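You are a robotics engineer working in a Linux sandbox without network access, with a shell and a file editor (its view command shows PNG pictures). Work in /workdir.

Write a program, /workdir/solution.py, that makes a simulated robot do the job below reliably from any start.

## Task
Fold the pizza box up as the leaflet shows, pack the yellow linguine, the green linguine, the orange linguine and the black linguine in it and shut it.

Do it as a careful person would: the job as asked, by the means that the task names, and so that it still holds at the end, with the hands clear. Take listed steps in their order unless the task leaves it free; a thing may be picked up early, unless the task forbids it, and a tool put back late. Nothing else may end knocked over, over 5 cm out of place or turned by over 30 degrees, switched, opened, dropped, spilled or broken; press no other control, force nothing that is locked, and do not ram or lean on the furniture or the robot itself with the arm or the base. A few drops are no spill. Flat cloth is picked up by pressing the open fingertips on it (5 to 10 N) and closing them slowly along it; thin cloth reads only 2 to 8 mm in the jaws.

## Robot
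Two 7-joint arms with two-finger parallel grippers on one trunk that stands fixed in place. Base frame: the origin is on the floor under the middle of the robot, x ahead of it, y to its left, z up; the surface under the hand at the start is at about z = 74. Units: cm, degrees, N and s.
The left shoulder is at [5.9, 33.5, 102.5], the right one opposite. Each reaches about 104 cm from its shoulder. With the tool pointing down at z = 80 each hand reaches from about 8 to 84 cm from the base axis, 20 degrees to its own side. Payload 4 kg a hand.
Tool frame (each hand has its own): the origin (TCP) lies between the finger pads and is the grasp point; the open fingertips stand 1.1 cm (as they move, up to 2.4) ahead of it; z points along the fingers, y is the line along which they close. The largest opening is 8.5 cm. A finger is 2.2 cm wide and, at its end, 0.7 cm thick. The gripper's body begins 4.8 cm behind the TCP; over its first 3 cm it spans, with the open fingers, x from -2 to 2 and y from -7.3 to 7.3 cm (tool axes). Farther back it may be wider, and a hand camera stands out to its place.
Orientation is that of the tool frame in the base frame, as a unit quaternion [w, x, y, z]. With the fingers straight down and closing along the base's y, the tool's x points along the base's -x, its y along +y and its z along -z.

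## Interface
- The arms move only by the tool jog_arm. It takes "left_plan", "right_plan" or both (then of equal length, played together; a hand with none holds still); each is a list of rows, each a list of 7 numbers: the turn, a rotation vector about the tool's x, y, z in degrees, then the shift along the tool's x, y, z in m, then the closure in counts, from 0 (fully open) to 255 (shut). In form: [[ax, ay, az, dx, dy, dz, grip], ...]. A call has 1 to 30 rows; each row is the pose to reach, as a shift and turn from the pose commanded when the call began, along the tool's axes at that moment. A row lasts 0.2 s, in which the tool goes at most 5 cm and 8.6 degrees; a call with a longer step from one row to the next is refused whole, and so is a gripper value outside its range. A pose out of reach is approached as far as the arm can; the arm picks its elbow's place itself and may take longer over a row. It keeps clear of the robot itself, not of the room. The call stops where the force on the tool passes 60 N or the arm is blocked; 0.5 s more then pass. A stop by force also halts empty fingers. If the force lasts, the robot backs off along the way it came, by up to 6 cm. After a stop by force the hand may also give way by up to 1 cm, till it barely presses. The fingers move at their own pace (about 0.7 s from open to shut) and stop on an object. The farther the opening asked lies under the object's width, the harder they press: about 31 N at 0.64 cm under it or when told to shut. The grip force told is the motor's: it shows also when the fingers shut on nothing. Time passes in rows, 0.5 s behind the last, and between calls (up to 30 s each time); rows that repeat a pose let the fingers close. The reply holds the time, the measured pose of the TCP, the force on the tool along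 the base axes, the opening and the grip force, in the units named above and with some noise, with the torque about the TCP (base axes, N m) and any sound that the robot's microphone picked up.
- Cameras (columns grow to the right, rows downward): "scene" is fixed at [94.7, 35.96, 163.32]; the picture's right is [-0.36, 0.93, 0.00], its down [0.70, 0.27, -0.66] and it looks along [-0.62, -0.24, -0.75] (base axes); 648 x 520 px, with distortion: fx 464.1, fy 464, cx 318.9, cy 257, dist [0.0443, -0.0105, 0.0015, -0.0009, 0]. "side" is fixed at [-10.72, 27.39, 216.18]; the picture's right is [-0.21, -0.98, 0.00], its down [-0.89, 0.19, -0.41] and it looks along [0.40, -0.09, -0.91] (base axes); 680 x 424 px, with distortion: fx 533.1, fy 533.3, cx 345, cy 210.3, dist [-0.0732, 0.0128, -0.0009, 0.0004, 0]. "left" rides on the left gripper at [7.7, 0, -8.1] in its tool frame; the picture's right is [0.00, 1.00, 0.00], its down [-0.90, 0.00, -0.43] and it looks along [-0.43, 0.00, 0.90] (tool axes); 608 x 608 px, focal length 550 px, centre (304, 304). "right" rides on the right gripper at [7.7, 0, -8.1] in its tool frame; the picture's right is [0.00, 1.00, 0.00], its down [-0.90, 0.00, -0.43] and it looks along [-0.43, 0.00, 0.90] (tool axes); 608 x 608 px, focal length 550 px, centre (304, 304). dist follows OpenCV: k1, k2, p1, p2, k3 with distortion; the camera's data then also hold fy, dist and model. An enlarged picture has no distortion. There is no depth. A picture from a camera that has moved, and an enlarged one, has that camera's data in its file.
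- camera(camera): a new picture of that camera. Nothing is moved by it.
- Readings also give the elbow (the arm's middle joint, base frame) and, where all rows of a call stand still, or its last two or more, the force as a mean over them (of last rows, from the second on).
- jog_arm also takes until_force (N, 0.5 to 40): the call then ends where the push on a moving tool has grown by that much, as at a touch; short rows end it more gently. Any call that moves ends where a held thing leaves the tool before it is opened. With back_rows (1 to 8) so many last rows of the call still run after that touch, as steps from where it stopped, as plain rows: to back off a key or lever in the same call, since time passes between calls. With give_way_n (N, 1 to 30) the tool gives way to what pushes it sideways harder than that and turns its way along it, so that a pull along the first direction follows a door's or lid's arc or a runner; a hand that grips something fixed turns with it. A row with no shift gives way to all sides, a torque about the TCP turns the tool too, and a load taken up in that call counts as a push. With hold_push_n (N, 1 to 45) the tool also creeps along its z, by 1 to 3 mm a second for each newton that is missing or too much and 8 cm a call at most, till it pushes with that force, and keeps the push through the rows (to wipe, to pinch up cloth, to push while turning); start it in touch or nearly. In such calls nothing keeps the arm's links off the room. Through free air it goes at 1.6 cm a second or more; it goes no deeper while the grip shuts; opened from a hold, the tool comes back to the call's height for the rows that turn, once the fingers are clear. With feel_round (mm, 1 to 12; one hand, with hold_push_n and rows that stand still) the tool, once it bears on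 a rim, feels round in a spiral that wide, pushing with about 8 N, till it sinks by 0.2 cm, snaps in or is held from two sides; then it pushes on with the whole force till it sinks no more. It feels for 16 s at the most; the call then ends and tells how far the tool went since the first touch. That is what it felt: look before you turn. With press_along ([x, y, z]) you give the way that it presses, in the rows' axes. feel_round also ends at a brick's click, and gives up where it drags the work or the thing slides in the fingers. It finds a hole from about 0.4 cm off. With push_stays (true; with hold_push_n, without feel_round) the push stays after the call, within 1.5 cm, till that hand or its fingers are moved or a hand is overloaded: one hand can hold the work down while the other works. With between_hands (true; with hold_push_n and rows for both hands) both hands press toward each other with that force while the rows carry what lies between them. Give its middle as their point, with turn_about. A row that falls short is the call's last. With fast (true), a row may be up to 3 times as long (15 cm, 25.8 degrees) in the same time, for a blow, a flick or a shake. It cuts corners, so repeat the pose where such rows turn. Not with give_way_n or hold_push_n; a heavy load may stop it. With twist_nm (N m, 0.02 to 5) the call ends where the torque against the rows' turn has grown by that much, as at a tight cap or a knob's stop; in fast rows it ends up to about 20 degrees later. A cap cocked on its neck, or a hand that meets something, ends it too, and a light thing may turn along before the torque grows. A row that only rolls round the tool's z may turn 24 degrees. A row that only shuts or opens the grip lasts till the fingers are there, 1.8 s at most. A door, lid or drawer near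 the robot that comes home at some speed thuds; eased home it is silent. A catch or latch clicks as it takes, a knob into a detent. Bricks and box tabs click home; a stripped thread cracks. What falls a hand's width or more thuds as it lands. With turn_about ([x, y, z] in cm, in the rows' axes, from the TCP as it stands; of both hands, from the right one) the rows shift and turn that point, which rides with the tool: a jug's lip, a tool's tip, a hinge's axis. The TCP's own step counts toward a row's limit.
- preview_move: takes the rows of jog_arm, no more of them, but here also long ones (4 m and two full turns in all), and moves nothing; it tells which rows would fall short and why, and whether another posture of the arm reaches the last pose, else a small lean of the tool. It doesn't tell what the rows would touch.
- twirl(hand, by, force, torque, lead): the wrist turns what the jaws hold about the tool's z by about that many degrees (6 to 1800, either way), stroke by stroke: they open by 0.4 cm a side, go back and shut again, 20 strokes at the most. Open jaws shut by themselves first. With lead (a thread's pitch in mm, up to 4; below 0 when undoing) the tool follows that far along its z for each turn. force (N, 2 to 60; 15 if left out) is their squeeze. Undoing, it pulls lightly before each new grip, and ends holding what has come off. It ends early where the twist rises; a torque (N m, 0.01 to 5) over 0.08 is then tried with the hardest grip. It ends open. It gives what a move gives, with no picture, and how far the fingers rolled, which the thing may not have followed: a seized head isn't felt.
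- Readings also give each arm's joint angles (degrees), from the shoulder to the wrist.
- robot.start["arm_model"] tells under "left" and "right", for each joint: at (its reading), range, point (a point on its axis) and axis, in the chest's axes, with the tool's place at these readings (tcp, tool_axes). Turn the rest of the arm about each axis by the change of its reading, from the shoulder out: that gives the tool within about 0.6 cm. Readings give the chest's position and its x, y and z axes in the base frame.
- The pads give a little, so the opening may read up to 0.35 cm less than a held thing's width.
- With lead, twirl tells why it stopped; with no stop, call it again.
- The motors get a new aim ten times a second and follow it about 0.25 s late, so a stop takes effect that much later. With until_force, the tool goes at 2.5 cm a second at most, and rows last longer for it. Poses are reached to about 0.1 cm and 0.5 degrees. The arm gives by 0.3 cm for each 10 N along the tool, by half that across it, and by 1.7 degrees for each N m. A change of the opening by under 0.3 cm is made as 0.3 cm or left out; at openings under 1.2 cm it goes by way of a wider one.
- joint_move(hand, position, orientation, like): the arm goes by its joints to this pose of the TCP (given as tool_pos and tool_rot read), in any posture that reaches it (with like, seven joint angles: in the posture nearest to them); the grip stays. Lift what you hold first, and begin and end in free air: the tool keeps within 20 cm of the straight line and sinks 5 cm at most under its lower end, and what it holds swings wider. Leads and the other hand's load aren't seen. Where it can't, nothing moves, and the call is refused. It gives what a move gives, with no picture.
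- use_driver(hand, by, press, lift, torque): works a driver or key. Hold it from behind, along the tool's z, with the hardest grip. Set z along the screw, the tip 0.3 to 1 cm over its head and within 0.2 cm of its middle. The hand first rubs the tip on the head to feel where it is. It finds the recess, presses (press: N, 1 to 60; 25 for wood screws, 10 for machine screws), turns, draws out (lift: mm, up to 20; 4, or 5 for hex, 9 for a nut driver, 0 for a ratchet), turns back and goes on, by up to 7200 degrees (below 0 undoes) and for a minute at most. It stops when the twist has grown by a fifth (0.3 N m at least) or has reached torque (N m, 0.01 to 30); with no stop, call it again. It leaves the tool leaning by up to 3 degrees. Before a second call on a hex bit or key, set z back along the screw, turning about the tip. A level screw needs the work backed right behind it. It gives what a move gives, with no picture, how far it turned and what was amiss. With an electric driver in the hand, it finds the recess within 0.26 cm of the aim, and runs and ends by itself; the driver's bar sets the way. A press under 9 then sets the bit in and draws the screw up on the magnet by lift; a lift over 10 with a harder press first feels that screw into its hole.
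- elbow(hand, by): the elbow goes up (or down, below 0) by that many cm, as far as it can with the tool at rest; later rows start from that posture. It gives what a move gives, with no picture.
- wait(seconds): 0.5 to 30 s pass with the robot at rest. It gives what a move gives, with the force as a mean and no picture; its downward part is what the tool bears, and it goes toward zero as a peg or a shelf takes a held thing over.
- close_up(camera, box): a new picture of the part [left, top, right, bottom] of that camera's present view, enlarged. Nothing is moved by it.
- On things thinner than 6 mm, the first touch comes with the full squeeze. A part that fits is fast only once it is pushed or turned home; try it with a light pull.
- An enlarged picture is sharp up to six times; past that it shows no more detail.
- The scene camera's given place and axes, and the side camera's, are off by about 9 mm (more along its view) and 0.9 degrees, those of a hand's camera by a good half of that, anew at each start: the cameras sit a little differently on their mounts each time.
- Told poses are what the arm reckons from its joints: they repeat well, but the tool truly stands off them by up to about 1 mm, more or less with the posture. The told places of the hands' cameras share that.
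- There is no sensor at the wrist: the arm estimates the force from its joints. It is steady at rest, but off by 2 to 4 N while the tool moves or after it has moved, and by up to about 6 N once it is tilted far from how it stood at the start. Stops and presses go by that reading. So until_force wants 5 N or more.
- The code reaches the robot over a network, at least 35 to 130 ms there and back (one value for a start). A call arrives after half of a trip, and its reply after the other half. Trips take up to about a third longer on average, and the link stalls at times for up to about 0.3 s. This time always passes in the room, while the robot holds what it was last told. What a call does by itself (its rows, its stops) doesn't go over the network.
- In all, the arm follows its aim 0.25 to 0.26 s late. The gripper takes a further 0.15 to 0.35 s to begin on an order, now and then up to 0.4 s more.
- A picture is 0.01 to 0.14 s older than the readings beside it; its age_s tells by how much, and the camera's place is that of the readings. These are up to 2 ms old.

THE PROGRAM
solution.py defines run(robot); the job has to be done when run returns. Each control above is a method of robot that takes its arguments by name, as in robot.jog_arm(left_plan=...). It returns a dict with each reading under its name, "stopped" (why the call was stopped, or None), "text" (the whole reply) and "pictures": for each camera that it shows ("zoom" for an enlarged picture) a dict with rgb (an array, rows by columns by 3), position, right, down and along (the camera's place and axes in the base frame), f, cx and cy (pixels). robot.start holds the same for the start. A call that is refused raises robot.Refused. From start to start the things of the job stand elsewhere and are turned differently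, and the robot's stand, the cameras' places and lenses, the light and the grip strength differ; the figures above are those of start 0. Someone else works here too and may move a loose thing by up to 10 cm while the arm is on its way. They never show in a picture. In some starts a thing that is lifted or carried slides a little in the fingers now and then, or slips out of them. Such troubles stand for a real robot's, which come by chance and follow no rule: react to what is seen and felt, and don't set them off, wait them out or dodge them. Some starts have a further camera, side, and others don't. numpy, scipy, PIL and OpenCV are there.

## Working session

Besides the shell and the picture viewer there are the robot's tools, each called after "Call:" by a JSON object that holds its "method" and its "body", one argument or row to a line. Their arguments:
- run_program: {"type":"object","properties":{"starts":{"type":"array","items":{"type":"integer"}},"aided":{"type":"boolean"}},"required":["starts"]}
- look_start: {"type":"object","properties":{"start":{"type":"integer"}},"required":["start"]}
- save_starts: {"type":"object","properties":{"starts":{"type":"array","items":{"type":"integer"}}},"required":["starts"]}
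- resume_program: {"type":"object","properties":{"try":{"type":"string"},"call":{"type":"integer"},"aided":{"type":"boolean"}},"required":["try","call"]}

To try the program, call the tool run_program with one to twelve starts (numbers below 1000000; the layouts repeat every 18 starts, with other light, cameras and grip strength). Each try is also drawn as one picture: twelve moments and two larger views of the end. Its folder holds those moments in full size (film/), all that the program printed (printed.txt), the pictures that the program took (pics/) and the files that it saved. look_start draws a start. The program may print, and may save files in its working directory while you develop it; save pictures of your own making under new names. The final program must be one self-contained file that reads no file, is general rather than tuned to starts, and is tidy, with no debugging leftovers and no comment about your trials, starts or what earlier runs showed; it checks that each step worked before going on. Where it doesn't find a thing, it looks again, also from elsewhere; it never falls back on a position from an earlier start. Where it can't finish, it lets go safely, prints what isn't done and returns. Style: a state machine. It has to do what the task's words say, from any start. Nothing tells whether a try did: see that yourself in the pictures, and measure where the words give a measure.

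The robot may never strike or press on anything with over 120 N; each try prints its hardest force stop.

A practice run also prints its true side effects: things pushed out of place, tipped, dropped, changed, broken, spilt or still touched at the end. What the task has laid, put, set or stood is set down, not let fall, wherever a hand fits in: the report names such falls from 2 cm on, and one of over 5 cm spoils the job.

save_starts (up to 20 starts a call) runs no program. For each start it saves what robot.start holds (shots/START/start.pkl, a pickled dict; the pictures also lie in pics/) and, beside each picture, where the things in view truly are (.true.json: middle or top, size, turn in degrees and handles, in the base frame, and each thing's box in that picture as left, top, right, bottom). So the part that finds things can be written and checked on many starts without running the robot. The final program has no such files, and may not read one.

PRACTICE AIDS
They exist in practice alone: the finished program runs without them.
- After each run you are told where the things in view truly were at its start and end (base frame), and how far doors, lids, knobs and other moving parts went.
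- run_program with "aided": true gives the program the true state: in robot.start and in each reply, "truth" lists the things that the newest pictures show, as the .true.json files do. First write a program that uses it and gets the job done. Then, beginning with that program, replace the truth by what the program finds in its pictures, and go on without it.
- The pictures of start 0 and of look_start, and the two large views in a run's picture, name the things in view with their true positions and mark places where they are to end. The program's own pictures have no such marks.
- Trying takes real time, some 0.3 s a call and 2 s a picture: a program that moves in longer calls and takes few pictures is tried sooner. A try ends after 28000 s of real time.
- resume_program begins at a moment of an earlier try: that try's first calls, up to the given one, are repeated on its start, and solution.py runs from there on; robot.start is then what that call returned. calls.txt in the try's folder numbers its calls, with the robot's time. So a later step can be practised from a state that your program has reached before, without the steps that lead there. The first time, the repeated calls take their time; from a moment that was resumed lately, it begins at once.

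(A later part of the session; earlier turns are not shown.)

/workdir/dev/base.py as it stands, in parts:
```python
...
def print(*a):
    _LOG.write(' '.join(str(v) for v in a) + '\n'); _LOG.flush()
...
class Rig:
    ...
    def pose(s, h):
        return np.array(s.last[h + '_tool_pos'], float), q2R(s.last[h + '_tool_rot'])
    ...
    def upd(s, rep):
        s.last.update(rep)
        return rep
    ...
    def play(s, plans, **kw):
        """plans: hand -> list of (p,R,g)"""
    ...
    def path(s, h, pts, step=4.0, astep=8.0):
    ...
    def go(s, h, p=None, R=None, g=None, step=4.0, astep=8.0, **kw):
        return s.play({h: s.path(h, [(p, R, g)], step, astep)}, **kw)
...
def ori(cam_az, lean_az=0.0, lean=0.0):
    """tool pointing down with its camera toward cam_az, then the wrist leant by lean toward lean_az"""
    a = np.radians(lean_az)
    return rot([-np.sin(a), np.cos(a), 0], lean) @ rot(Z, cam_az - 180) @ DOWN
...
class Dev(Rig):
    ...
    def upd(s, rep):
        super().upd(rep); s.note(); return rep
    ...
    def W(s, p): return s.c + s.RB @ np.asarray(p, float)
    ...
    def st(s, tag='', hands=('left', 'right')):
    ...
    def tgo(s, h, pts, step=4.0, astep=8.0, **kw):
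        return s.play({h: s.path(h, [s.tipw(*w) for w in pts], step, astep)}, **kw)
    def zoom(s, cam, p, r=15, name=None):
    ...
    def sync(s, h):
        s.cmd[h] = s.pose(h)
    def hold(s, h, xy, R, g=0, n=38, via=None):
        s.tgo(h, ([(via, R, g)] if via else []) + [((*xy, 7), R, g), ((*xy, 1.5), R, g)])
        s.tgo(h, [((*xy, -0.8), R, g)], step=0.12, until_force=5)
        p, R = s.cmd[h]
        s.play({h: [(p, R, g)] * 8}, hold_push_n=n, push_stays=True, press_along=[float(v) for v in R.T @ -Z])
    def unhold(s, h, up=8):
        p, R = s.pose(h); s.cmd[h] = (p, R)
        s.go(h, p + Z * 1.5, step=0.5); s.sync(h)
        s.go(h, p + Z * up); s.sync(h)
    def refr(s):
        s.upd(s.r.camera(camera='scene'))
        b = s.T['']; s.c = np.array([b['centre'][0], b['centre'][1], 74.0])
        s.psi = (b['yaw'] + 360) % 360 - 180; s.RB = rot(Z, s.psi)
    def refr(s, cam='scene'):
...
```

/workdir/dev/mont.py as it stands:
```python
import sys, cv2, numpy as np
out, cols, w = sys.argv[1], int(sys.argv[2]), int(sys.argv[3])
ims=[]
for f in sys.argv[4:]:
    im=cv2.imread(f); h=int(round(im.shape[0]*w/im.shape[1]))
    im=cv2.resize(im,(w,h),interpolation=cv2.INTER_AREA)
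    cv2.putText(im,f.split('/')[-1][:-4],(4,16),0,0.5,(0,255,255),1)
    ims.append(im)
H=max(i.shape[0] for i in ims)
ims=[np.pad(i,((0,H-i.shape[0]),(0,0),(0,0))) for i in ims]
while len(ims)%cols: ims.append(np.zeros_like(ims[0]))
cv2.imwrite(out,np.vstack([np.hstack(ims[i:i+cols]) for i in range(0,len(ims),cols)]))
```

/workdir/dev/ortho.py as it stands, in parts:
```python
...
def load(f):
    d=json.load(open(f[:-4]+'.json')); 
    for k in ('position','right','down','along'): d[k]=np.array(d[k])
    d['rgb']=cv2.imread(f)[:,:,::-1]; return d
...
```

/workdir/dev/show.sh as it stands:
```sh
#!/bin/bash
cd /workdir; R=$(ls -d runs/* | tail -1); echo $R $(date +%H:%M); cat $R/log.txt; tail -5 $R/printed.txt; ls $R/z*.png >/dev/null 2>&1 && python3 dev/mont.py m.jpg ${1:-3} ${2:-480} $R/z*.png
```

View /workdir/m.jpg

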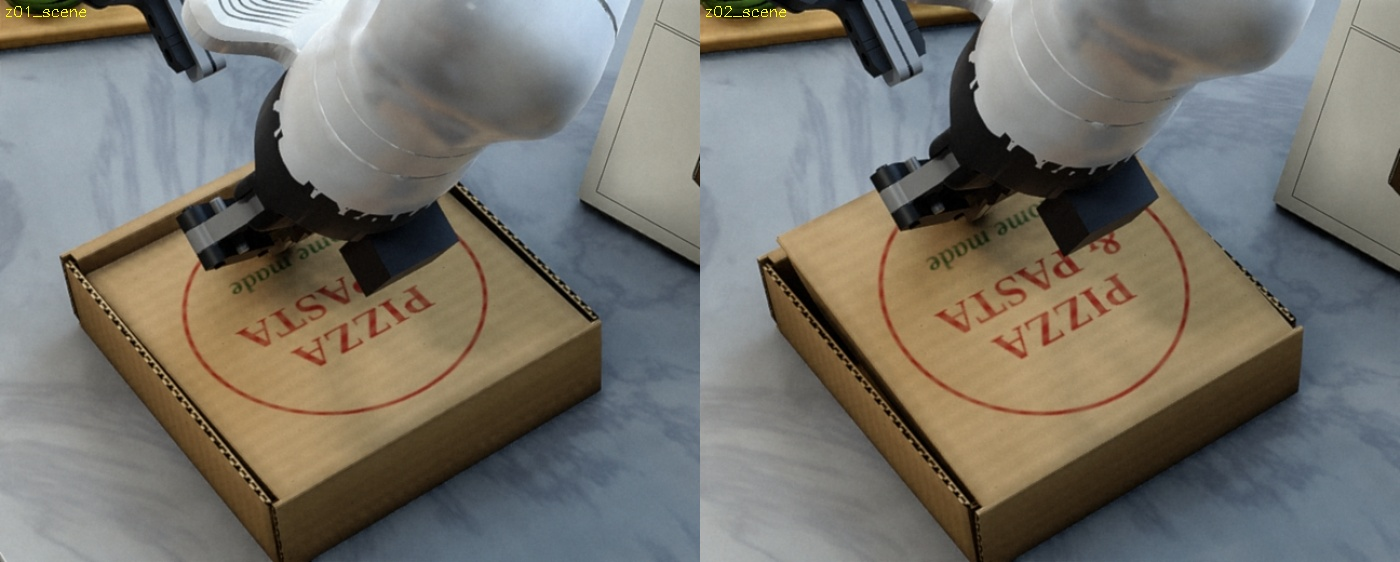

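```bash
cd /workdir
cat >> dev/base.py <<'E'
    def flat(s, o, n, az, via, upto):
        o, n = np.array([*o, 0.0]), np.array([*n, 0.0]); R = ori(az)
        P = lambda d, z: (o + n * d + Z * z, R, 255)
        tab = np.array([(124, -0.8, 2.2), (137, -1.6, 1.9), (150, -2.2, 1.5), (160, -2.5, 1.1), (171, -2.5, 0.5)])
        pts = [tuple(t[1:]) for t in tab if t[0] < upto] + [(np.interp(upto, tab[:, 0], tab[:, 1]), np.interp(upto, tab[:, 0], tab[:, 2]))]
        s.tgo('right', [(v, R, 255) for v in via] + [P(2.8, 7), P(2.8, 2.2)], step=3)
        s.tgo('right', [P(*p) for p in pts], step=0.5)
        s.upd(s.r.wait(seconds=5)); s.st('flat', ())
        s.tgo('right', [P(*p) for p in pts[::-1]] + [P(1.5, 2.6), P(2.5, 7)], step=1); s.refr(); s.st('off', ())
    def fw(s, al, ga, G):
        p, a = chain(al, 0, ga, 1.5, 0.25 * min(al / 15, 1))
        R = s.RB @ ori(180, 90, a - 90)
        return (s.W(p) - R[:, 2] * 2.4, R, G)
    def lw(s, th, lean, r=13.0, off=0.0, x=0.0):
        al = min(th, 90)
        R = ori(90, 270, lean); n = u(th - 90)
        p = np.array([x, -8.6, 0.15]) + 4.3 * u(al) + r * u(th) + n * (0.15 + 1.1 * abs(R[:, 0] @ n) + off)
        return (s.W(p) - s.RB @ R[:, 2] * 2.41, s.RB @ R, 255)
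    def backwall(g, ga):
        RL = ori(270, 90, 45)
        g.tgo('left', [((0, -10, 13), RL, 255)])
        g.hold('left', (0, 1), RL, g=255, n=20, via=(0, 1, 12)); g.refr(); g.st('held')
        p, R, _ = g.fw(0, ga, 150)
        g.play({'right': g.path('right', [(p + Z * 9, R, 150), (p + Z * 3, R, 150), (p, R, 150)], 3)})
        g.play({'right': [(p, R, 255)] * 4}); g.refr(); g.st(f'pinch w={g.last["right_grip_width"]}')
        g.play({'right': g.path('right', [g.fw(a, min(ga, 152 - a), 255) for a in (10, 20, 30, 40, 50, 60, 70)], 1.5, 4)}); g.refr(); g.st('top')
        g.upd(g.r.wait(seconds=2))
        g.play({'right': g.path('right', [g.fw(a, min(ga, 152 - a), 255) for a in (60, 50, 40, 30)], 1.5, 4)}); g.refr(); g.st('down')
        p, R = g.cmd['right']
        g.play({'right': [(p, R, 150)] * 3})
        g.go('right', p - R[:, 2] * 6); g.refr(); g.st('rel')
        g.tgo('right', [((0, -32, 22), ori(150, 270, 10), 255), ((0, -35, 14), ori(110, 270, 40), 255), ((0, -33, 4.5), ori(90, 270, 68), 255)])
        g.play({'right': g.path('right', [g.lw(16, 68, r=13, off=0.3)], 2)})
        g.play({'right': g.path('right', [g.lw(*a) for a in [(25, 66), (40, 62), (50, 60), (60, 58), (70, 55), (80, 52), (90, 50), (98, 48)]], 1.5, 4)}); g.refr(); g.st('up')
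        g.upd(g.r.wait(seconds=5))
        g.play({'right': g.path('right', [g.lw(*a) for a in [(90, 50), (75, 55), (60, 58), (45, 60), (30, 62)]], 2.5, 6)}); g.refr(); g.st('rest')
        g.unhold('left', 12); g.sync('left'); g.refr(); g.st('free')
u = lambda a: np.array([0, -np.cos(np.radians(a)), np.sin(np.radians(a))])
def chain(al, be, ga, d, ex=0):
    return np.array([0, -8.6, 0.15]) + 4.3 * u(al) + (16.3 + ex) * u(al + be) + d * u(al + be + ga), al + be + ga
E
cat > dev/e2.py <<'E'
def run(robot):
    g = Dev(robot); g.refr(); g.st('s')
    g.hold('left', (0, -17.5), ori(270, 90, 45), g=255, n=25); g.refr()
    g.flat((-7.7, -24), (-1, 0), 90, [], 143)
    g.flat((7.7, -24), (1, 0), 90, [(-8, -33, 8), (8, -33, 8)], 143)
    g.tgo('right', [((8, -33, 9), ori(90), 255), ((-8, -33, 12), ori(90), 255)])
    g.unhold('left', 10); g.refr(); g.st('end')
    g.backwall(83)
    nests = [(49.5, 26.0), (46.0, 18.2), (57.9, 22.2), (54.3, 14.4)]
    for nn, (sx, sy) in zip(nests, ((1, -1), (-1, -1), (1, 1), (-1, 1))):
        R = g.RB @ ori(225 if sx * sy < 0 else 315); R = g.RB @ ori(315 if sx * sy > 0 else 225)
        top = np.array([*nn, 88.0]); at = np.array([*nn, 75.6 + 2.05])
        g.play({'left': g.path('left', [(top, R, 30), (at + Z * 3, R, 30)])})
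        g.go('left', at, R, 30, step=1.5)
        g.play({'left': [(at, R, 103)] * 4}); g.st(f'grip w={g.last["left_grip_width"]} f={g.last["left_finger_force"]}', ('left',))
        dst = g.W((sx * 3.4, sy * 3.4, 0.3 + 0.6 + 2.05 + 0.1))
        g.play({'left': g.path('left', [(top, R, 103), (dst + Z * 9, R, 103), (dst + Z * 3, R, 103)])}); g.st(f'over w={g.last["left_grip_width"]}', ('left',))
        g.go('left', dst, step=1); g.st('down', ('left',))
        g.play({'left': [(dst, R, 68)] * 3})
        g.go('left', dst + Z * 11); g.refr()
    g.zoom('scene', g.W((0, -5, 4)), 20); g.st('packed')
E
cat dev/base.py dev/e2.py > solution.py
```

```text
(no output)
```

Call:
{"method": "resume_program", "body": {
  "try": "034_start15",
  "call": 220,
  "aided": true
}}

```text
start 15: the program ran to its end; ended at 560 s after 78 calls; force stops 0; side effects: none; picture: runs/041_start15/film.png
truly, at the start (base frame, cm): pizza box middle [44.5, -15.8, 74.1], turned -179.0 degrees; linguine middle [49.5, 26.0, 76.5], turned -114.0 degrees; pizza box inside top [44.6, -15.9, 74.3], turned -179.0 degrees; linguine middle [46.0, 18.2, 76.5], turned -44.0 degrees; linguine middle [57.9, 22.2, 76.5], turned 26.0 degrees; linguine middle [54.3, 14.4, 76.5], turned 96.0 degrees; pizza box left side middle [54.9, -15.5, 74.1], turned to 0.0 degrees (shut 90.0, open 0.0); pizza box left back ear middle [55.1, -26.3, 74.1], turned to 0.0 degrees (shut 90.0, open 0.0); pasta nest board middle [51.9, 20.2, 74.5], turned 66.0 degrees; pizza box back wall middle [44.8, -26.6, 74.1], turned to -0.0 degrees (shut 90.0, open 0.0); pizza box left front ear middle [54.6, -4.5, 74.1], turned to -0.0 degrees (shut 90.0, open 0.0); pizza box front wall middle [44.3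, -4.9, 74.1], turned to -0.0 degrees (shut 90.0, open 0.0); pizza box leaflet middle [75.2, -27.2, 87.3], turned -73.0 degrees; pizza box wall top middle [44.2, -2.5, 74.1], turned to -0.0 degrees (shut 90.0, open 0.0); pizza box right side middle [34.2, -16.0, 74.1], turned to 0.0 degrees (shut 90.0, open 0.0); pizza box inner wall middle [44.2, 0.0, 74.1], turned to 0.0 degrees (shut 90.0, open 0.0)
truly, at the end (base frame, cm): pizza box middle [45.7, -16.8, 74.1], turned -178.0 degrees; linguine middle [49.2, -20.2, 75.8], turned -113.0 degrees; linguine middle [42.5, -20.3, 75.8], turned -45.0 degrees; linguine middle [48.8, -13.2, 75.8], turned 22.0 degrees; linguine middle [42.1, -13.4, 75.8], turned 100.0 degrees; pizza box lid flap middle [46.7, -40.5, 88.7], turned to 80.8 degrees (shut 90.0, open 0.0); pizza box lid middle [46.5, -35.1, 82.1], turned to -0.3 degrees (shut 90.0, open 0.0); pizza box wall top middle [45.4, -8.5, 78.5], turned to 80.1 degrees (shut 90.0, open 0.0); pizza box right lid wing middle [38.6, -34.6, 83.5], turned to 83.7 degrees (shut 90.0, open 0.0); pizza box left lid wing middle [54.3, -34.0, 83.5], turned to 84.1 degrees (shut 90.0, open 0.0); pizza box inner wall middle [45.4, -8.9, 76.4], turned to 98.8 degrees (shut 90.0, open 0.0); pizza box right side middle [37.5, -17.1, 76.3], turned to 88.5 degrees (shut 90.0, open 0.0); pizza box front wall middle [45.4, -8.1, 76.3], turned to 89.4 degrees (shut 90.0, open 0.0); pizza box left front ear middle [50.9, -8.3, 76.4], turned to 89.5 degrees (shut 90.0, open 0.0); pizza box right back ear middle [40.3, -25.5, 76.3], turned to 86.4 degrees (shut 90.0, open 0.0); pizza box left side middle [53.9, -16.5, 76.3], turned to 88.5 degrees (shut 90.0, open 0.0)
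truly, parts that move: pizza box left side turns from 90 (shut) to 0 (open) degrees: 0 at the start, 0 to 88.6 on the way, 88.5 at the end; pizza box left back ear turns from 90 (shut) to 0 (open) degrees: 0 at the start, 0 to 89.5 on the way, 83.9 at the end; pizza box back wall turns from 90 (shut) to 0 (open) degrees: -0 at the start, -0.2 to 89.5 on the way, 39.6 at the end; pizza box left front ear turns from 90 (shut) to 0 (open) degrees: -0 at the start, -0 to 89.5 on the way, 89.5 at the end; pizza box front wall turns from 90 (shut) to 0 (open) degrees: -0 at the start, -0 to 89.4 on the way, 89.4 at the end; pizza box wall top turns from 90 (shut) to 0 (open) degrees: -0 at the start, -0 to 80.3 on the way, 80.1 at the end; pizza box right side turns from 90 (shut) to 0 (open) degrees: 0 at the start, 0 to 88.6 on the way, 88.5 at the end; pizza box inner wall turns from 90 (shut) to 0 (open) degrees: 0 at the start, 0 to 98.8 on the way, 98.8 at the end
```

```bash
cd /workdir && dev/show.sh 1 700 | sed -E 's/(LBE|RBE|RFE|LFE|LS|RS|WT|IW|FW)=[0-9]+ //g'; tail -2 runs/041*/calls.txt
```

```text
runs/041_start15 18:10
s t=410 LLW=78 LF=82 RLW=80 box=[-0.0,-0.0,0.2],2,0 |l [-0.01,-18.68,7.56] F[0,5,1] |r [-7.92,-33.22,11.89] F[1,0,1]
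STOP stopped in row 14 (left hand): the force on the tool changed by as muc
flat t=428 LLW=78 LF=82 RLW=141 box=[-0.0,-0.0,0.2],2,0
off t=431 LLW=78 LF=82 RLW=84 box=[-0.0,0.1,0.2],2,0
flat t=443 LLW=142 LF=82 RLW=84 box=[0.1,-0.0,0.2],2,0
off t=446 LLW=84 LF=82 RLW=84 box=[0.0,-0.0,0.2],2,0
end t=450 LLW=84 LF=82 RLW=84 box=[0.0,0.0,0.2],2,0 |l [-0.06,-17.55,10.53] F[1,3,2] |r [-7.75,-33.21,11.98] F[0,1,1]
STOP stopped in row 14 (left hand): the force on the tool changed by as muc
held t=460 LF=82 RLW=84 box=[-0.0,-0.0,0.1],2,0 |l [0.04,0.93,1.07] F[-2,6,20] |r [-7.75,-33.16,12.01] F[0,1,0]
pinch w=0.29 t=466 LLW=84 LF=83 RLW=84 box=[-0.0,0.0,0.1],2,0 |l [0.05,0.91,1.07] F[-2,6,19] |r [-0.06,-29.44,1.69] F[-2,0,2]
top t=471 BW=64 LLW=84 L=8 LF=78 RLW=84 box=[-0.0,0.0,0.2],2,0 |l [0.08,0.93,1.11] F[-1,1,20] |r [-0.05,-14.03,20.42] F[-1,1,-7]
down t=477 LLW=84 L=1 LF=81 RLW=84 box=[0.0,-0.0,0.1],2,0 |l [0.06,0.89,1.08] F[0,1,20] |r [-0.09,-25.82,12.09] F[1,5,-2]
rel t=480 BW=25 LF=81 box=[0.0,0.0,0.1],2,0 |l [0.07,0.91,1.08] F[0,1,20] |r [-0.11,-23.6,17.64] F[0,0,1]
up t=492 BW=90 LLW=84 L=9 LF=81 RLW=84 box=[0.0,-0.0,0.1],2,0 |l [0.05,0.9,1.08] F[0,1,20] |r [-0.01,-7.52,17.49] F[0,0,1]
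rest t=500 LLW=84 LF=81 RLW=84 box=[-0.0,0.0,0.1],2,0 |l [0.04,0.92,1.08] F[0,2,21] |r [-0.05,-24.12,7.8] F[0,1,3]
free t=502 LLW=84 LF=81 RLW=84 box=[-0.0,0.0,0.1],2,0 |l [0.05,0.79,13.15] F[2,3,1] |r [0.02,-24.3,7.8] F[0,2,2]
grip w=5.15 f=0.0 t=508 BW=40 LLW=84 LF=81 RLW=84 box=[-0.0,0.0,0.1],2,0 |l [5.53,42.63,1.47] F[0,0,3]
over w=5.15 t=512 BW=40 LLW=84 LF=81 RLW=84 box=[-0.0,0.0,0.1],2,0 |l [3.51,-3.47,3.89] F[0,0,2]
down t=514 BW=40 LLW=84 LF=81 RLW=84 box=[-0.0,0.0,0.1],2,0 |l [3.43,-3.47,0.94] F[0,1,1]
grip w=5.15 f=3.8 t=523 BW=40 LLW=84 LF=81 RLW=84 box=[-0.0,0.0,0.1],2,0 |l [1.69,34.98,1.47] F[1,0,2]
over w=5.15 t=526 BW=40 LLW=84 LF=81 RLW=84 box=[-0.0,0.0,0.1],2,0 |l [-3.37,-3.54,3.89] F[1,2,2]
down t=528 BW=40 LLW=84 LF=81 RLW=84 box=[-0.0,0.0,0.1],2,0 |l [-3.32,-3.48,0.9] F[1,0,2]
STOP stopped in row 4 (left hand): the held thing left the tool; the comman
grip w=5.31 f=8.9 t=538 BW=40 LLW=84 LF=81 RLW=84 box=[-0.0,0.0,0.1],2,0 |l [13.81,38.42,1.54] F[0,1,1]
over w=5.25 t=541 BW=40 LLW=84 LF=81 RLW=84 box=[-0.0,0.0,0.1],2,0 |l [3.38,3.36,4.06] F[1,1,2]
down t=542 BW=40 LLW=84 LF=81 RLW=84 box=[-0.0,0.0,0.1],2,0 |l [3.31,3.4,1.02] F[1,0,3]
grip w=5.2 f=3.2 t=552 BW=40 LLW=84 LF=81 RLW=84 box=[-0.0,0.0,0.1],2,0 |l [9.68,30.93,1.56] F[2,0,2]
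over w=5.15 t=555 BW=40 LLW=84 LF=81 RLW=84 box=[-0.0,0.0,0.1],2,0 |l [-3.5,3.4,3.95] F[0,0,1]
STOP stopped in row 3 (left hand): the held thing left the tool; the comman
down t=556 BW=40 LLW=84 LF=81 RLW=84 box=[-0.0,0.0,0.1],2,0 |l [-3.47,3.43,1.06] F[1,1,4]
packed t=560 LLW=84 LF=81 RLW=84 box=[-0.0,0.0,0.1],2,0 |l [-3.4,3.38,12.09] F[0,1,2] |r [-0.03,-24.36,7.77] F[-1,2,1]
297 559.7 s camera
298 559.8 s close_up
```

View /workdir/m.jpg

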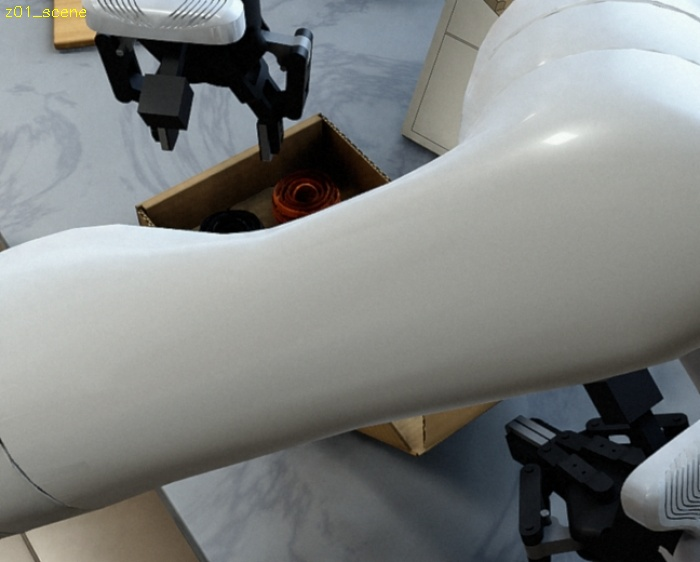

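```bash
cd /workdir && cat > dev/e2.py <<'E'
def run(robot):
    g = Dev(robot); g.refr(); g.st('s')
    RL = ori(270, 90, 45)
    g.tgo('left', [((0, 7.7, 12), RL, 255), ((0, 7.7, 5.6), RL, 255)])
    g.tgo('left', [((0, 7.7, 3.5), RL, 255)], step=0.1, until_force=5); g.st('touch')
    p, R = g.cmd['left']
    g.play({'left': [(p, R, 255)] * 8}, hold_push_n=12, push_stays=True, press_along=[float(v) for v in R.T @ -Z]); g.refr(); g.st('held')
    for seg in ([(40, 60), (50, 60), (60, 58), (70, 55), (80, 52), (90, 50)], [(100, 48), (110, 45), (120, 42)], [(130, 40)], [(136, 40)], [(142, 38)]):
        g.play({'right': g.path('right', [g.lw(*a) for a in seg], 1.0, 4)}); g.refr(); g.st(f'{seg[-1]}', ('right',))
    p, R = g.pose('left'); g.sync('left')
    g.go('left', p + Z * 0.8, step=0.5); g.sync('left')
    RL = ori(270, 90, 60)
    g.tgo('left', [((0, 11.5, 5.3), RL, 255)]); g.refr(); g.st('left off')
    for th in (150, 158, 163, 166):
        g.play({'right': g.path('right', [g.lw(th, 35)], 0.4, 4)}); g.refr(); g.st(f'{th}', ('right',))
    g.zoom('scene', g.W((0, 5, 6)), 9)
    c0, RB0 = g.c, g.RB
    def obs(tag):
        g.upd(g.r.camera(camera='scene')); g.st(tag)
    for y in (9.2, 8.7, 8.2, 7.8):
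        g.tgo('left', [((0, y, 5.0), RL, 255)], step=0.3); obs(f'y{y}')
    g.zoom('scene', g.W((0, 5, 6)), 9)
    for th in (168, 170, 172):
        g.play({'right': g.path('right', [g.lw(th, 35)], 0.3, 4)}); obs(f'{th}')
    g.zoom('scene', g.W((0, 5, 6)), 9)
    g.tgo('left', [((0, 11, 5.3), RL, 255), ((0, 14, 9), RL, 255)], step=1); g.refr(); g.st('left off')
    for th in (175, 178, 181, 183):
        g.play({'right': g.path('right', [g.lw(th, 35)], 0.3, 4)}); obs(f'{th}')
    g.zoom('scene', g.W((0, 0, 6)), 12)
    g.upd(g.r.wait(seconds=6))
    for th in (180, 176, 172):
        g.play({'right': g.path('right', [g.lw(th, 35)], 0.3, 4)}); obs(f'{th}')
    g.upd(g.r.wait(seconds=5)); obs('end')
    g.zoom('scene', g.W((0, 0, 6)), 12)
E
cat dev/base.py dev/e2.py > solution.py
```

```text
(no output)
```

Call:
{"method": "resume_program", "body": {
  "try": "041_start15",
  "call": 297,
  "aided": true
}}

```text
start 15: the program ran to its end; ended at 622 s after 64 calls; force stops 0; side effects: none; picture: runs/042_start15/film.png
truly, at the start (base frame, cm): pizza box middle [44.5, -15.8, 74.1], turned -179.0 degrees; linguine middle [49.5, 26.0, 76.5], turned -114.0 degrees; pizza box inside top [44.6, -15.9, 74.3], turned -179.0 degrees; linguine middle [46.0, 18.2, 76.5], turned -44.0 degrees; linguine middle [57.9, 22.2, 76.5], turned 26.0 degrees; linguine middle [54.3, 14.4, 76.5], turned 96.0 degrees; pizza box left side middle [54.9, -15.5, 74.1], turned to 0.0 degrees (shut 90.0, open 0.0); pizza box left back ear middle [55.1, -26.3, 74.1], turned to 0.0 degrees (shut 90.0, open 0.0); pasta nest board middle [51.9, 20.2, 74.5], turned 66.0 degrees; pizza box back wall middle [44.8, -26.6, 74.1], turned to -0.0 degrees (shut 90.0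, open 0.0); pizza box left front ear middle [54.6, -4.5, 74.1], turned to -0.0 degrees (shut 90.0, open 0.0); pizza box front wall middle [44.3, -4.9, 74.1], turned to -0.0 degrees (shut 90.0, open 0.0); pizza box leaflet middle [75.2, -27.2, 87.3], turned -73.0 degrees; pizza box wall top middle [44.2, -2.5, 74.1], turned to -0.0 degrees (shut 90.0, open 0.0); pizza box right side middle [34.2, -16.0, 74.1], turned to 0.0 degrees (shut 90.0, open 0.0); pizza box inner wall middle [44.2, 0.0, 74.1], turned to 0.0 degrees (shut 90.0, open 0.0)
truly, at the end (base frame, cm): pizza box middle [45.8, -16.4, 74.1], turned -178.0 degrees; linguine middle [49.2, -19.8, 75.8], turned -113.0 degrees; linguine middle [42.5, -19.9, 75.8], turned -45.0 degrees; linguine middle [48.8, -12.7, 75.8], turned 25.0 degrees; linguine middle [54.2, 14.5, 76.5], turned 96.0 degrees; pizza box lid middle [45.8, -17.0, 78.1], turned to 93.1 degrees (shut 90.0, open 0.0); pizza box wall top middle [45.5, -8.1, 78.5], turned to 79.9 degrees (shut 90.0, open 0.0); pizza box inner wall middle [45.5, -8.4, 76.5], turned to 99.0 degrees (shut 90.0, open 0.0); pizza box lid flap middle [45.5, -8.8, 76.1], turned to 87.0 degrees (shut 90.0, open 0.0); pizza box front wall middle [45.5, -7.7, 76.3], turned to 89.4 degrees (shut 90.0, open 0.0); pizza box right front ear middle [40.0, -8.3, 76.3], turned to 89.5 degrees (shut 90.0, open 0.0); pizza box right lid wing middle [38.0, -17.0, 76.5], turned to 87.5 degrees (shut 90.0, open 0.0); pizza box left lid wing middle [53.5, -16.5, 76.5], turned to 87.5 degrees (shut 90.0, open 0.0); pizza box right side middle [37.6, -16.7, 76.3], turned to 89.4 degrees (shut 90.0, open 0.0); pizza box left side middle [53.9, -16.1, 76.3], turned to 89.4 degrees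 (shut 90.0, open 0.0); pizza box back wall middle [46.0, -25.1, 76.3], turned to 89.2 degrees (shut 90.0, open 0.0)
truly, parts that move: pizza box left side turns from 90 (shut) to 0 (open) degrees: 0 at the start, 0 to 89.4 on the way, 89.4 at the end; pizza box left back ear turns from 90 (shut) to 0 (open) degrees: 0 at the start, 0 to 83.9 on the way, 83.9 at the end; pizza box back wall turns from 90 (shut) to 0 (open) degrees: -0 at the start, -0.2 to 90.6 on the way, 89.2 at the end; pizza box left front ear turns from 90 (shut) to 0 (open) degrees: -0 at the start, -0 to -0 on the way, -0 at the end; pizza box front wall turns from 90 (shut) to 0 (open) degrees: -0 at the start, -0 to 90.2 on the way, 89.4 at the end; pizza box wall top turns from 90 (shut) to 0 (open) degrees: -0 at the start, -0 to 80.3 on the way, 79.9 at the end; pizza box right side turns from 90 (shut) to 0 (open) degrees: 0 at the start, 0 to 89.4 on the way, 89.4 at the end; pizza box inner wall turns from 90 (shut) to 0 (open) degrees: 0 at the start, 0 to 99 on the way, 99 at the end
```

```bash
cd /workdir && dev/show.sh 3 480 | sed -E 's/(LBE|RBE|RFE|LFE|WT|IW|FW)=[0-9]+ //g'; tail -2 runs/042*/calls.txt
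```

```text
runs/042_start15 18:14
s t=560 BW=40 LLW=84 LS=88 LF=81 RLW=84 RS=88 box=[-0.0,0.0,0.1],2,0 |l [-3.46,3.43,12.19] F[0,0,1] |r [-0.03,-24.34,7.77] F[1,0,0]
STOP stopped in row 14 (left hand): the force on the tool changed by as muc
touch t=566 BW=40 LLW=84 LS=88 LF=81 RLW=84 RS=88 box=[-0.0,0.0,0.1],2,0 |l [0.05,7.7,5.46] F[0,4,3] |r [-0.03,-24.35,7.78] F[0,0,1]
held t=569 BW=40 LLW=84 LS=89 LF=81 RLW=84 RS=89 box=[-0.0,0.0,0.1],2,0 |l [0.05,7.65,5.43] F[-1,6,12] |r [-0.05,-24.34,7.79] F[0,0,1]
(90, 50) t=574 BW=85 LLW=84 LS=89 L=6 LF=81 RLW=84 RS=89 box=[-0.0,0.1,0.1],2,0 |r [-0.04,-9.44,17.41] F[1,-1,0]
(120, 42) t=577 BW=91 LLW=84 LS=89 L=29 LF=81 RLW=84 RS=89 box=[-0.0,0.1,0.1],2,0 |r [-0.04,-2.53,15.91] F[0,-1,1]
(130, 40) t=578 BW=91 LLW=84 LS=89 L=39 LF=81 RLW=84 RS=89 box=[-0.0,0.1,0.1],2,0 |r [-0.05,-0.54,14.62] F[2,-1,2]
(136, 40) t=579 BW=91 LLW=84 LS=89 L=45 LF=81 RLW=84 RS=89 box=[-0.0,0.1,0.1],2,0 |r [-0.06,0.59,13.64] F[1,1,1]
(142, 38) t=580 BW=91 LLW=86 LS=89 L=51 LF=81 RLW=86 RS=89 box=[-0.0,0.1,0.1],2,0 |r [-0.04,1.56,12.53] F[-1,-1,1]
left off t=583 BW=91 LLW=86 LS=89 L=51 LF=81 RLW=86 RS=89 box=[0.0,-0.0,0.1],2,0 |l [-0.03,11.34,6.25] F[1,3,3] |r [-0.08,1.48,12.55] F[0,0,1]
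150 t=584 BW=91 LLW=86 LS=89 L=59 LF=81 RLW=86 RS=89 box=[-0.0,0.0,0.1],2,0 |r [0.01,2.28,11.13] F[0,0,3]
158 t=586 BW=91 LLW=86 LS=89 L=67 LF=81 RLW=86 RS=89 box=[-0.0,0.1,0.1],2,0 |r [-0.04,3.07,9.67] F[0,0,2]
163 t=587 BW=91 LLW=87 LS=89 L=72 LF=81 RLW=87 RS=89 box=[-0.0,-0.0,0.1],2,0 |r [-0.04,3.65,8.69] F[1,0,3]
166 t=588 BW=91 LLW=87 LS=88 L=76 LF=81 RLW=87 RS=89 box=[-0.0,-0.0,0.1],2,0 |r [-0.07,3.81,8.06] F[1,0,2]
y9.2 t=590 BW=91 LLW=87 LS=88 L=75 LF=81 RLW=87 RS=88 box=[-0.0,-0.0,0.1],2,0 |l [-0.06,9.19,5.97] F[1,4,2] |r [-0.07,3.84,8.09] F[1,1,2]
y8.7 t=592 BW=91 LLW=87 LS=88 L=75 LF=81 RLW=87 RS=88 box=[-0.0,-0.0,0.1],2,0 |l [-0.03,8.65,5.97] F[0,5,2] |r [-0.07,3.84,8.09] F[1,1,2]
y8.2 t=593 BW=90 LLW=87 LS=88 L=76 LF=89 RLW=87 RS=88 box=[-0.0,-0.0,0.1],2,0 |l [0.02,8.21,5.96] F[0,6,3] |r [-0.05,3.8,8.11] F[0,0,2]
y7.8 t=594 BW=89 LLW=87 LS=88 L=76 LF=100 RLW=87 RS=88 box=[-0.0,-0.1,0.1],2,0 |l [-0.02,7.81,5.94] F[1,7,3] |r [0.01,3.85,8.13] F[0,-1,3]
168 t=595 BW=89 LLW=87 LS=88 L=78 LF=100 RLW=87 RS=88 box=[-0.0,-0.1,0.1],2,0 |l [-0.03,7.85,5.92] F[1,8,3] |r [-0.0,3.93,7.81] F[0,-1,4]
170 t=596 BW=89 LLW=87 LS=88 L=80 LF=100 RLW=87 RS=88 box=[-0.0,-0.1,0.1],2,0 |l [-0.01,7.91,5.86] F[1,8,3] |r [0.02,4.01,7.44] F[-1,-2,5]
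172 t=597 BW=88 LLW=87 LS=88 L=84 LF=92 RLW=87 RS=88 box=[0.1,-0.1,0.1],2,0 |l [-0.04,7.74,5.99] F[1,5,3] |r [0.03,4.19,6.9] F[0,0,1]
left off t=600 BW=88 LLW=87 LS=88 L=84 LF=92 RLW=87 RS=88 box=[0.0,0.0,0.1],2,0 |l [-0.07,14.13,10.0] F[-1,2,1] |r [-0.03,4.29,6.89] F[-1,0,1]
175 t=601 BW=88 LLW=87 LS=88 L=87 LF=91 RLW=87 RS=88 box=[0.0,0.0,0.1],2,0 |l [-0.11,14.1,9.96] F[-1,2,2] |r [-0.01,4.29,6.27] F[1,2,2]
178 t=602 BW=88 LLW=87 LS=89 L=90 LF=90 RLW=87 RS=89 box=[0.0,0.0,0.1],2,0 |l [-0.1,14.1,9.96] F[0,2,2] |r [-0.03,4.32,5.66] F[1,1,3]
181 t=604 BW=89 LLW=87 LS=89 L=92 LF=88 RLW=87 RS=89 box=[0.0,0.0,0.1],2,0 |l [-0.1,14.1,9.97] F[-1,2,2] |r [-0.04,4.38,5.06] F[1,1,3]
183 t=605 BW=89 LLW=88 LS=89 L=93 LF=87 RLW=88 RS=89 box=[0.0,0.0,0.1],2,0 |l [-0.11,14.1,9.97] F[0,2,2] |r [-0.05,4.4,4.69] F[1,1,6]
180 t=613 BW=89 LLW=88 LS=89 L=93 LF=87 RLW=88 RS=89 box=[0.0,0.0,0.1],2,0 |l [-0.11,14.1,9.96] F[0,2,2] |r [-0.05,4.39,5.15] F[-1,2,2]
176 t=614 BW=89 LLW=88 LS=89 L=93 LF=87 RLW=88 RS=89 box=[0.0,0.0,0.1],2,0 |l [-0.11,14.09,9.96] F[0,2,2] |r [-0.08,4.32,6.03] F[0,0,-1]
172 t=616 BW=89 LLW=88 LS=89 L=93 LF=87 RLW=88 RS=89 box=[0.0,0.0,0.1],2,0 |l [-0.11,14.1,9.96] F[0,2,1] |r [-0.08,4.18,6.87] F[1,1,1]
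end t=621 BW=89 LLW=88 LS=89 L=93 LF=87 RLW=88 RS=89 box=[0.0,0.0,0.1],2,0 |l [-0.1,14.1,9.96] F[0,2,1] |r [-0.08,4.18,6.85] F[1,1,1]
360 621.5 s camera
361 621.6 s close_up
```

View /workdir/m.jpg

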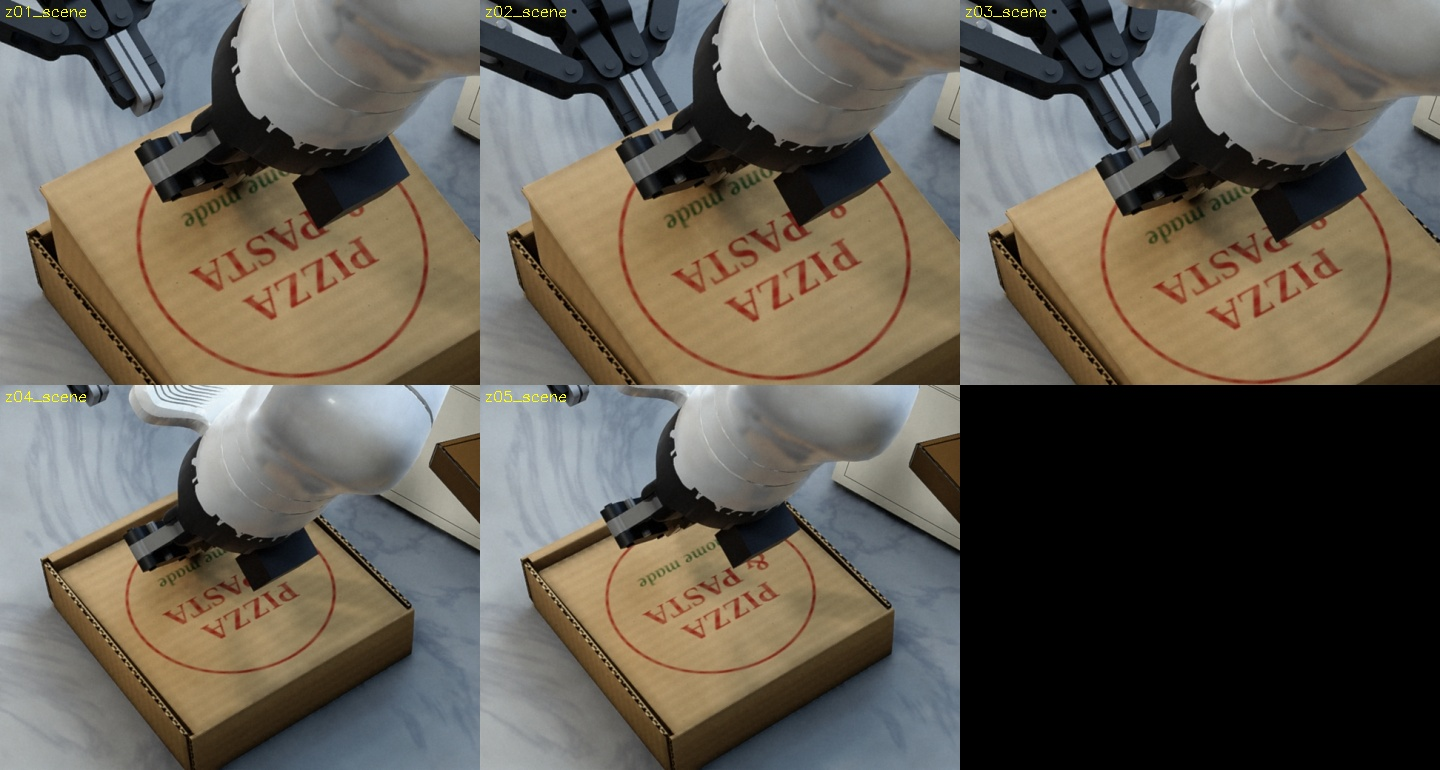

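```bash
cd /workdir
cp dev/e2.py dev/e_close.py; cat dev/ov.py; cat dev/ortho.py; python3 dev/ov.py; ls -lt *.jpg *.png | head -3
```

```text
import sys; sys.path.insert(0,'dev')
from ortho import *
import pickle
tiles=[]
for i in range(18):
    s=pickle.load(open(f'shots/{i}/start.pkl','rb'))
    p=s['pictures'].get('side') or s['pictures']['scene']
    p=s['pictures']['scene']
    for k in ('position','right','down','along'): p[k]=np.array(p[k])
    im=ortho(p,(0,0),np.array([0,-1,0.]),np.array([-1,0,0.]),(-45,70),(-95,-10),74,2.8)[:,:,::-1].copy()
    for x in range(20,100,20):
        cv2.line(im,(0,int((95-x)*2.8)),(8,int((95-x)*2.8)),(0,255,255),1); cv2.putText(im,str(x),(10,int((95-x)*2.8)+4),0,.35,(0,255,255))
    for y in range(-60,50,20):
        cv2.putText(im,str(y),(int((45-y)*2.8)-8,im.shape[0]-3),0,.35,(0,255,255))
    cv2.putText(im,str(i),(im.shape[1]-30,20),0,.7,(0,0,255),2)
    tiles.append(im)
rows=[np.hstack(tiles[i:i+5]+[tiles[0]*0]*(5-len(tiles[i:i+5]))) for i in range(0,18,5)]
cv2.imwrite('m.jpg',np.vstack(rows))
import numpy as np, cv2, json, sys
def load(f):
    d=json.load(open(f[:-4]+'.json')); 
    for k in ('position','right','down','along'): d[k]=np.array(d[k])
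    d['rgb']=cv2.imread(f)[:,:,::-1]; return d
def proj(p,P):
    d=P-p['position']; z=d@p['along']
    return np.stack([p['cx']+p['f']*(d@p['right'])/z, p['cy']+p['f']*(d@p['down'])/z],-1)
def ortho(p,c,ex,ey,xr,yr,z,s):
    u=np.arange(xr[0],xr[1],1/s); v=np.arange(yr[0],yr[1],1/s)
    U,V=np.meshgrid(u,v)
    P=np.array([c[0],c[1],z])+U[...,None]*ex+V[...,None]*ey
    m=proj(p,P).astype(np.float32)-0.5
    return cv2.remap(p['rgb'],m[...,0],m[...,1],cv2.INTER_CUBIC)
-rw-r--r-- 1 agent agent  592533 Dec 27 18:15 m.jpg
-rw-r--r-- 1 agent agent  203361 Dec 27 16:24 m3.jpg
-rw-r--r-- 1 agent agent  386620 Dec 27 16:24 m2.jpg
```

View /workdir/m.jpg

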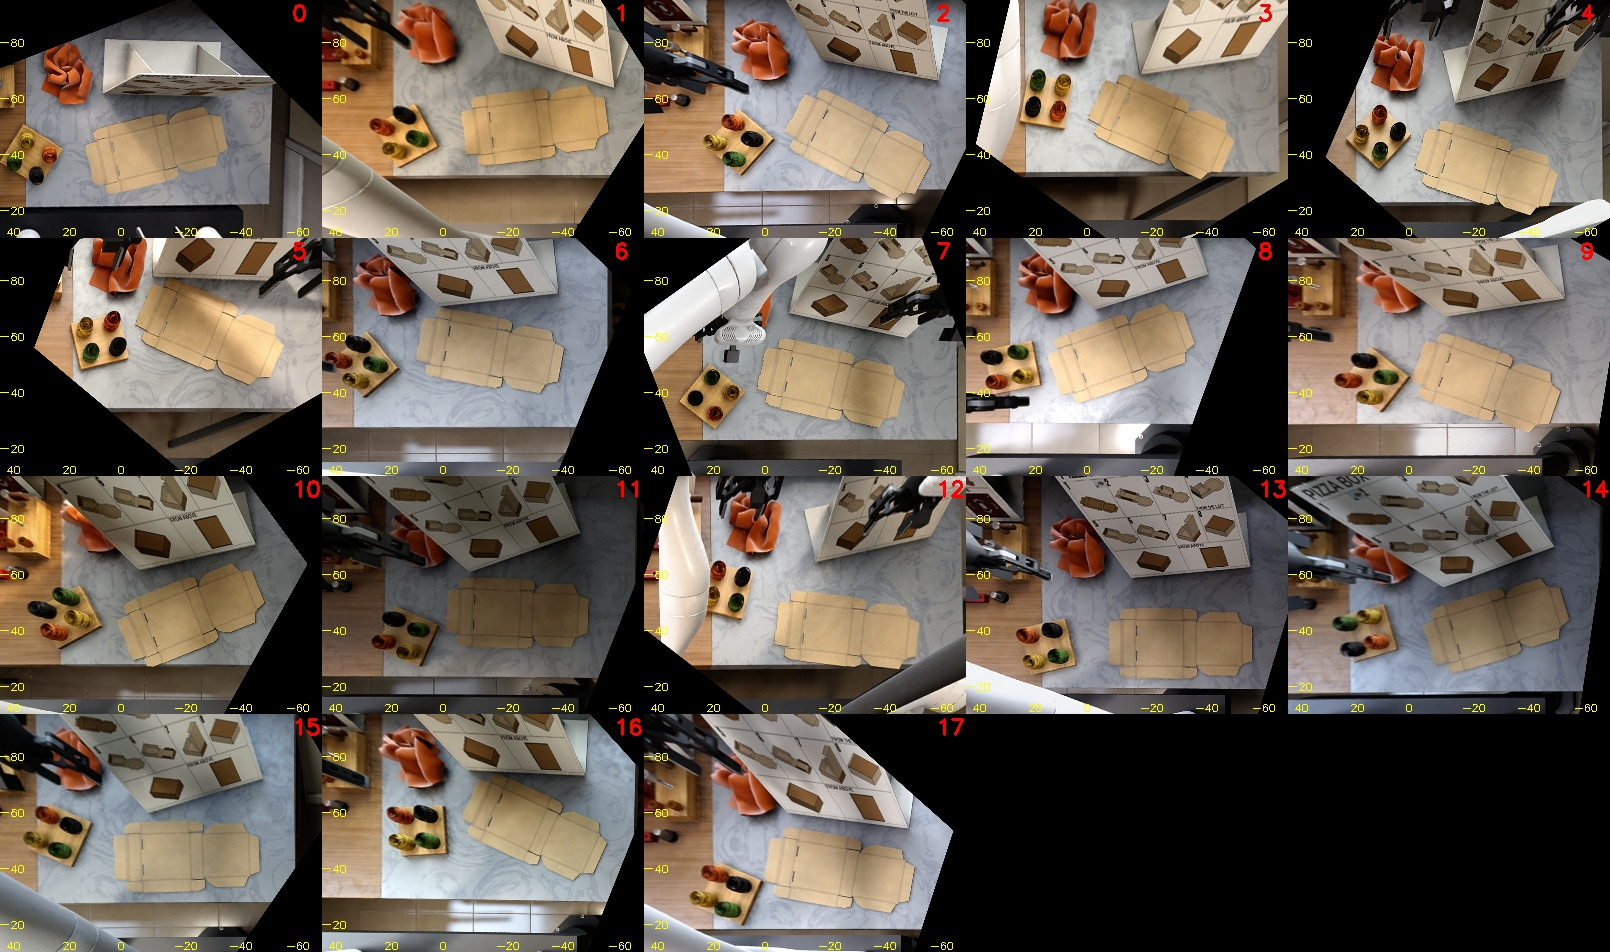

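```bash
cd /workdir && python3 - <<'E'
import json,glob,pickle,numpy as np
for i in range(18):
    T={}
    for f in glob.glob(f'shots/{i}/**/*.true.json',recursive=True):
        d=json.load(open(f))
        for x in (d if isinstance(d,list) else d.get('things',d)):
            T[x['name'] if x['name']!='linguine' else x['name']+str(x['centre'])]=x
    s=pickle.load(open(f'shots/{i}/start.pkl','rb'))
    b=T.get('pizza box'); l=T.get('pizza box leaflet'); bd=T.get('pasta nest board')
    print(i,'box',b['centre'][:2],round((b['yaw']+360)%360-180),'leaf',l and (l['centre'][:2],l['yaw'],l['size']),'board',bd and (bd['centre'][:2],bd['yaw']),'L',np.round(s['left_tool_pos']),'R',np.round(s['right_tool_pos']),list(s['pictures']),[k for k in T if 'pizza' not in k and 'linguine' not in k and 'board' not in k][:4])
E
```

```text
0 box [38.1, -6.5] 13 leaf None board None L [ 46.  56. 108.] R [ 38.   2. 105.] ['scene', 'right', 'left', 'side'] ['press bridge', 'thumb nut', 'press piston']
1 box [50.5, -24.3] 7 leaf None board ([47.2, 13.1], 118.0) L [52. 17. 98.] R [ 50. -21. 104.] ['scene', 'right', 'left', 'side'] ['press piston', 'thumb nut']
2 box [47.7, -26.6] -28 leaf None board ([45.6, 7.8], 48.0) L [53. 10. 98.] R [ 49. -24. 106.] ['scene', 'right', 'left', 'side'] ['thumb nut', 'press piston', 'press spindle']
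3 box [51.9, -17.5] -24 leaf None board ([58.0, 16.7], -100.0) L [ 48.  25. 108.] R [ 44. -13. 108.] ['scene', 'right', 'left', 'side'] ['press piston']
4 box [37.6, -21.1] -17 leaf ([73.2, -34.9], -77.0, [42.0, 19.3, 26.5]) board ([46.7, 11.0], 47.0) L [ 45.  11. 108.] R [ 48. -26. 103.] ['scene', 'right', 'left', 'side'] []
5 box [62.4, -21.8] -23 leaf None board ([56.2, 10.0], 13.0) L [ 50.  21. 103.] R [ 49. -23.  99.] ['scene', 'right', 'left', 'side'] []
6 box [56.4, -7.6] -11 leaf None board ([50.4, 28.6], 130.0) L [ 48.  41. 101.] R [ 37.  -5. 105.] ['scene', 'right', 'left', 'side'] ['press piston', 'thumb nut', 'press bridge', 'press spindle']
7 box [44.9, -14.1] -13 leaf ([73.3, -29.0], -102.0, [42.0, 19.3, 26.5]) board ([38.8, 20.8], -129.0) L [ 48.  26. 103.] R [ 51. -18. 104.] ['scene', 'right', 'left', 'side'] ['thumb nut', 'press piston']
8 box [51.5, -4.1] 20 leaf None board ([48.1, 27.1], -168.0) L [ 54.  43. 102.] R [ 37.  -4. 106.] ['scene', 'right', 'left', 'side'] ['press piston', 'thumb nut', 'press bridge', 'press spindle']
9 box [44.9, -19.9] -19 leaf None board ([44.0, 11.3], 142.0) L [ 43.  16. 108.] R [ 49. -24. 106.] ['scene', 'right', 'left', 'side'] []
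10 box [43.6, -15.9] 22 leaf None board ([44.8, 19.8], -152.0) L [49. 30. 99.] R [ 44. -12. 106.] ['scene', 'right', 'left', 'side'] ['press piston', 'thumb nut', 'press spindle', 'press bridge']
11 box [46.4, -16.9] -2 leaf None board ([37.7, 14.5], 157.0) L [ 48.  26. 104.] R [ 48. -25. 108.] ['scene', 'right', 'left', 'side'] ['thumb nut', 'press piston', 'press spindle']
12 box [41.1, -21.6] -7 leaf None board ([54.4, 14.1], 76.0) L [ 51.  18. 104.] R [ 50. -21. 100.] ['scene', 'right', 'left', 'side'] ['thumb nut']
13 box [34.5, -23.0] 0 leaf None board ([33.0, 15.9], 103.0) L [ 42.  20. 108.] R [ 45. -10. 104.] ['scene', 'right', 'left', 'side'] ['thumb nut', 'press piston']
14 box [40.3, -22.3] 16 leaf ([72.1, -27.4], -71.0, [42.0, 19.3, 26.5]) board ([39.8, 15.9], -74.0) L [ 51.  19. 101.] R [ 51. -18.  98.] ['scene', 'right', 'left', 'side'] ['thumb nut', 'press spindle']
15 box [44.5, -15.8] 1 leaf ([75.2, -27.2], -73.0, [42.0, 19.3, 26.5]) board ([51.9, 20.2], 66.0) L [ 48.  26. 103.] R [ 52. -17. 102.] ['scene', 'right', 'left', 'side'] []
16 box [57.2, -24.3] -24 leaf None board ([52.4, 8.3], 94.0) L [ 52.  15. 101.] R [ 46. -29. 107.] ['scene', 'right', 'left', 'side'] ['thumb nut', 'press piston', 'press spindle']
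17 box [39.8, -17.9] -10 leaf ([65.7, -29.7], -98.0, [42.0, 19.3, 26.5]) board None L [ 43.  16. 106.] R [ 50. -21.  97.] ['scene', 'right', 'left', 'side'] []
```

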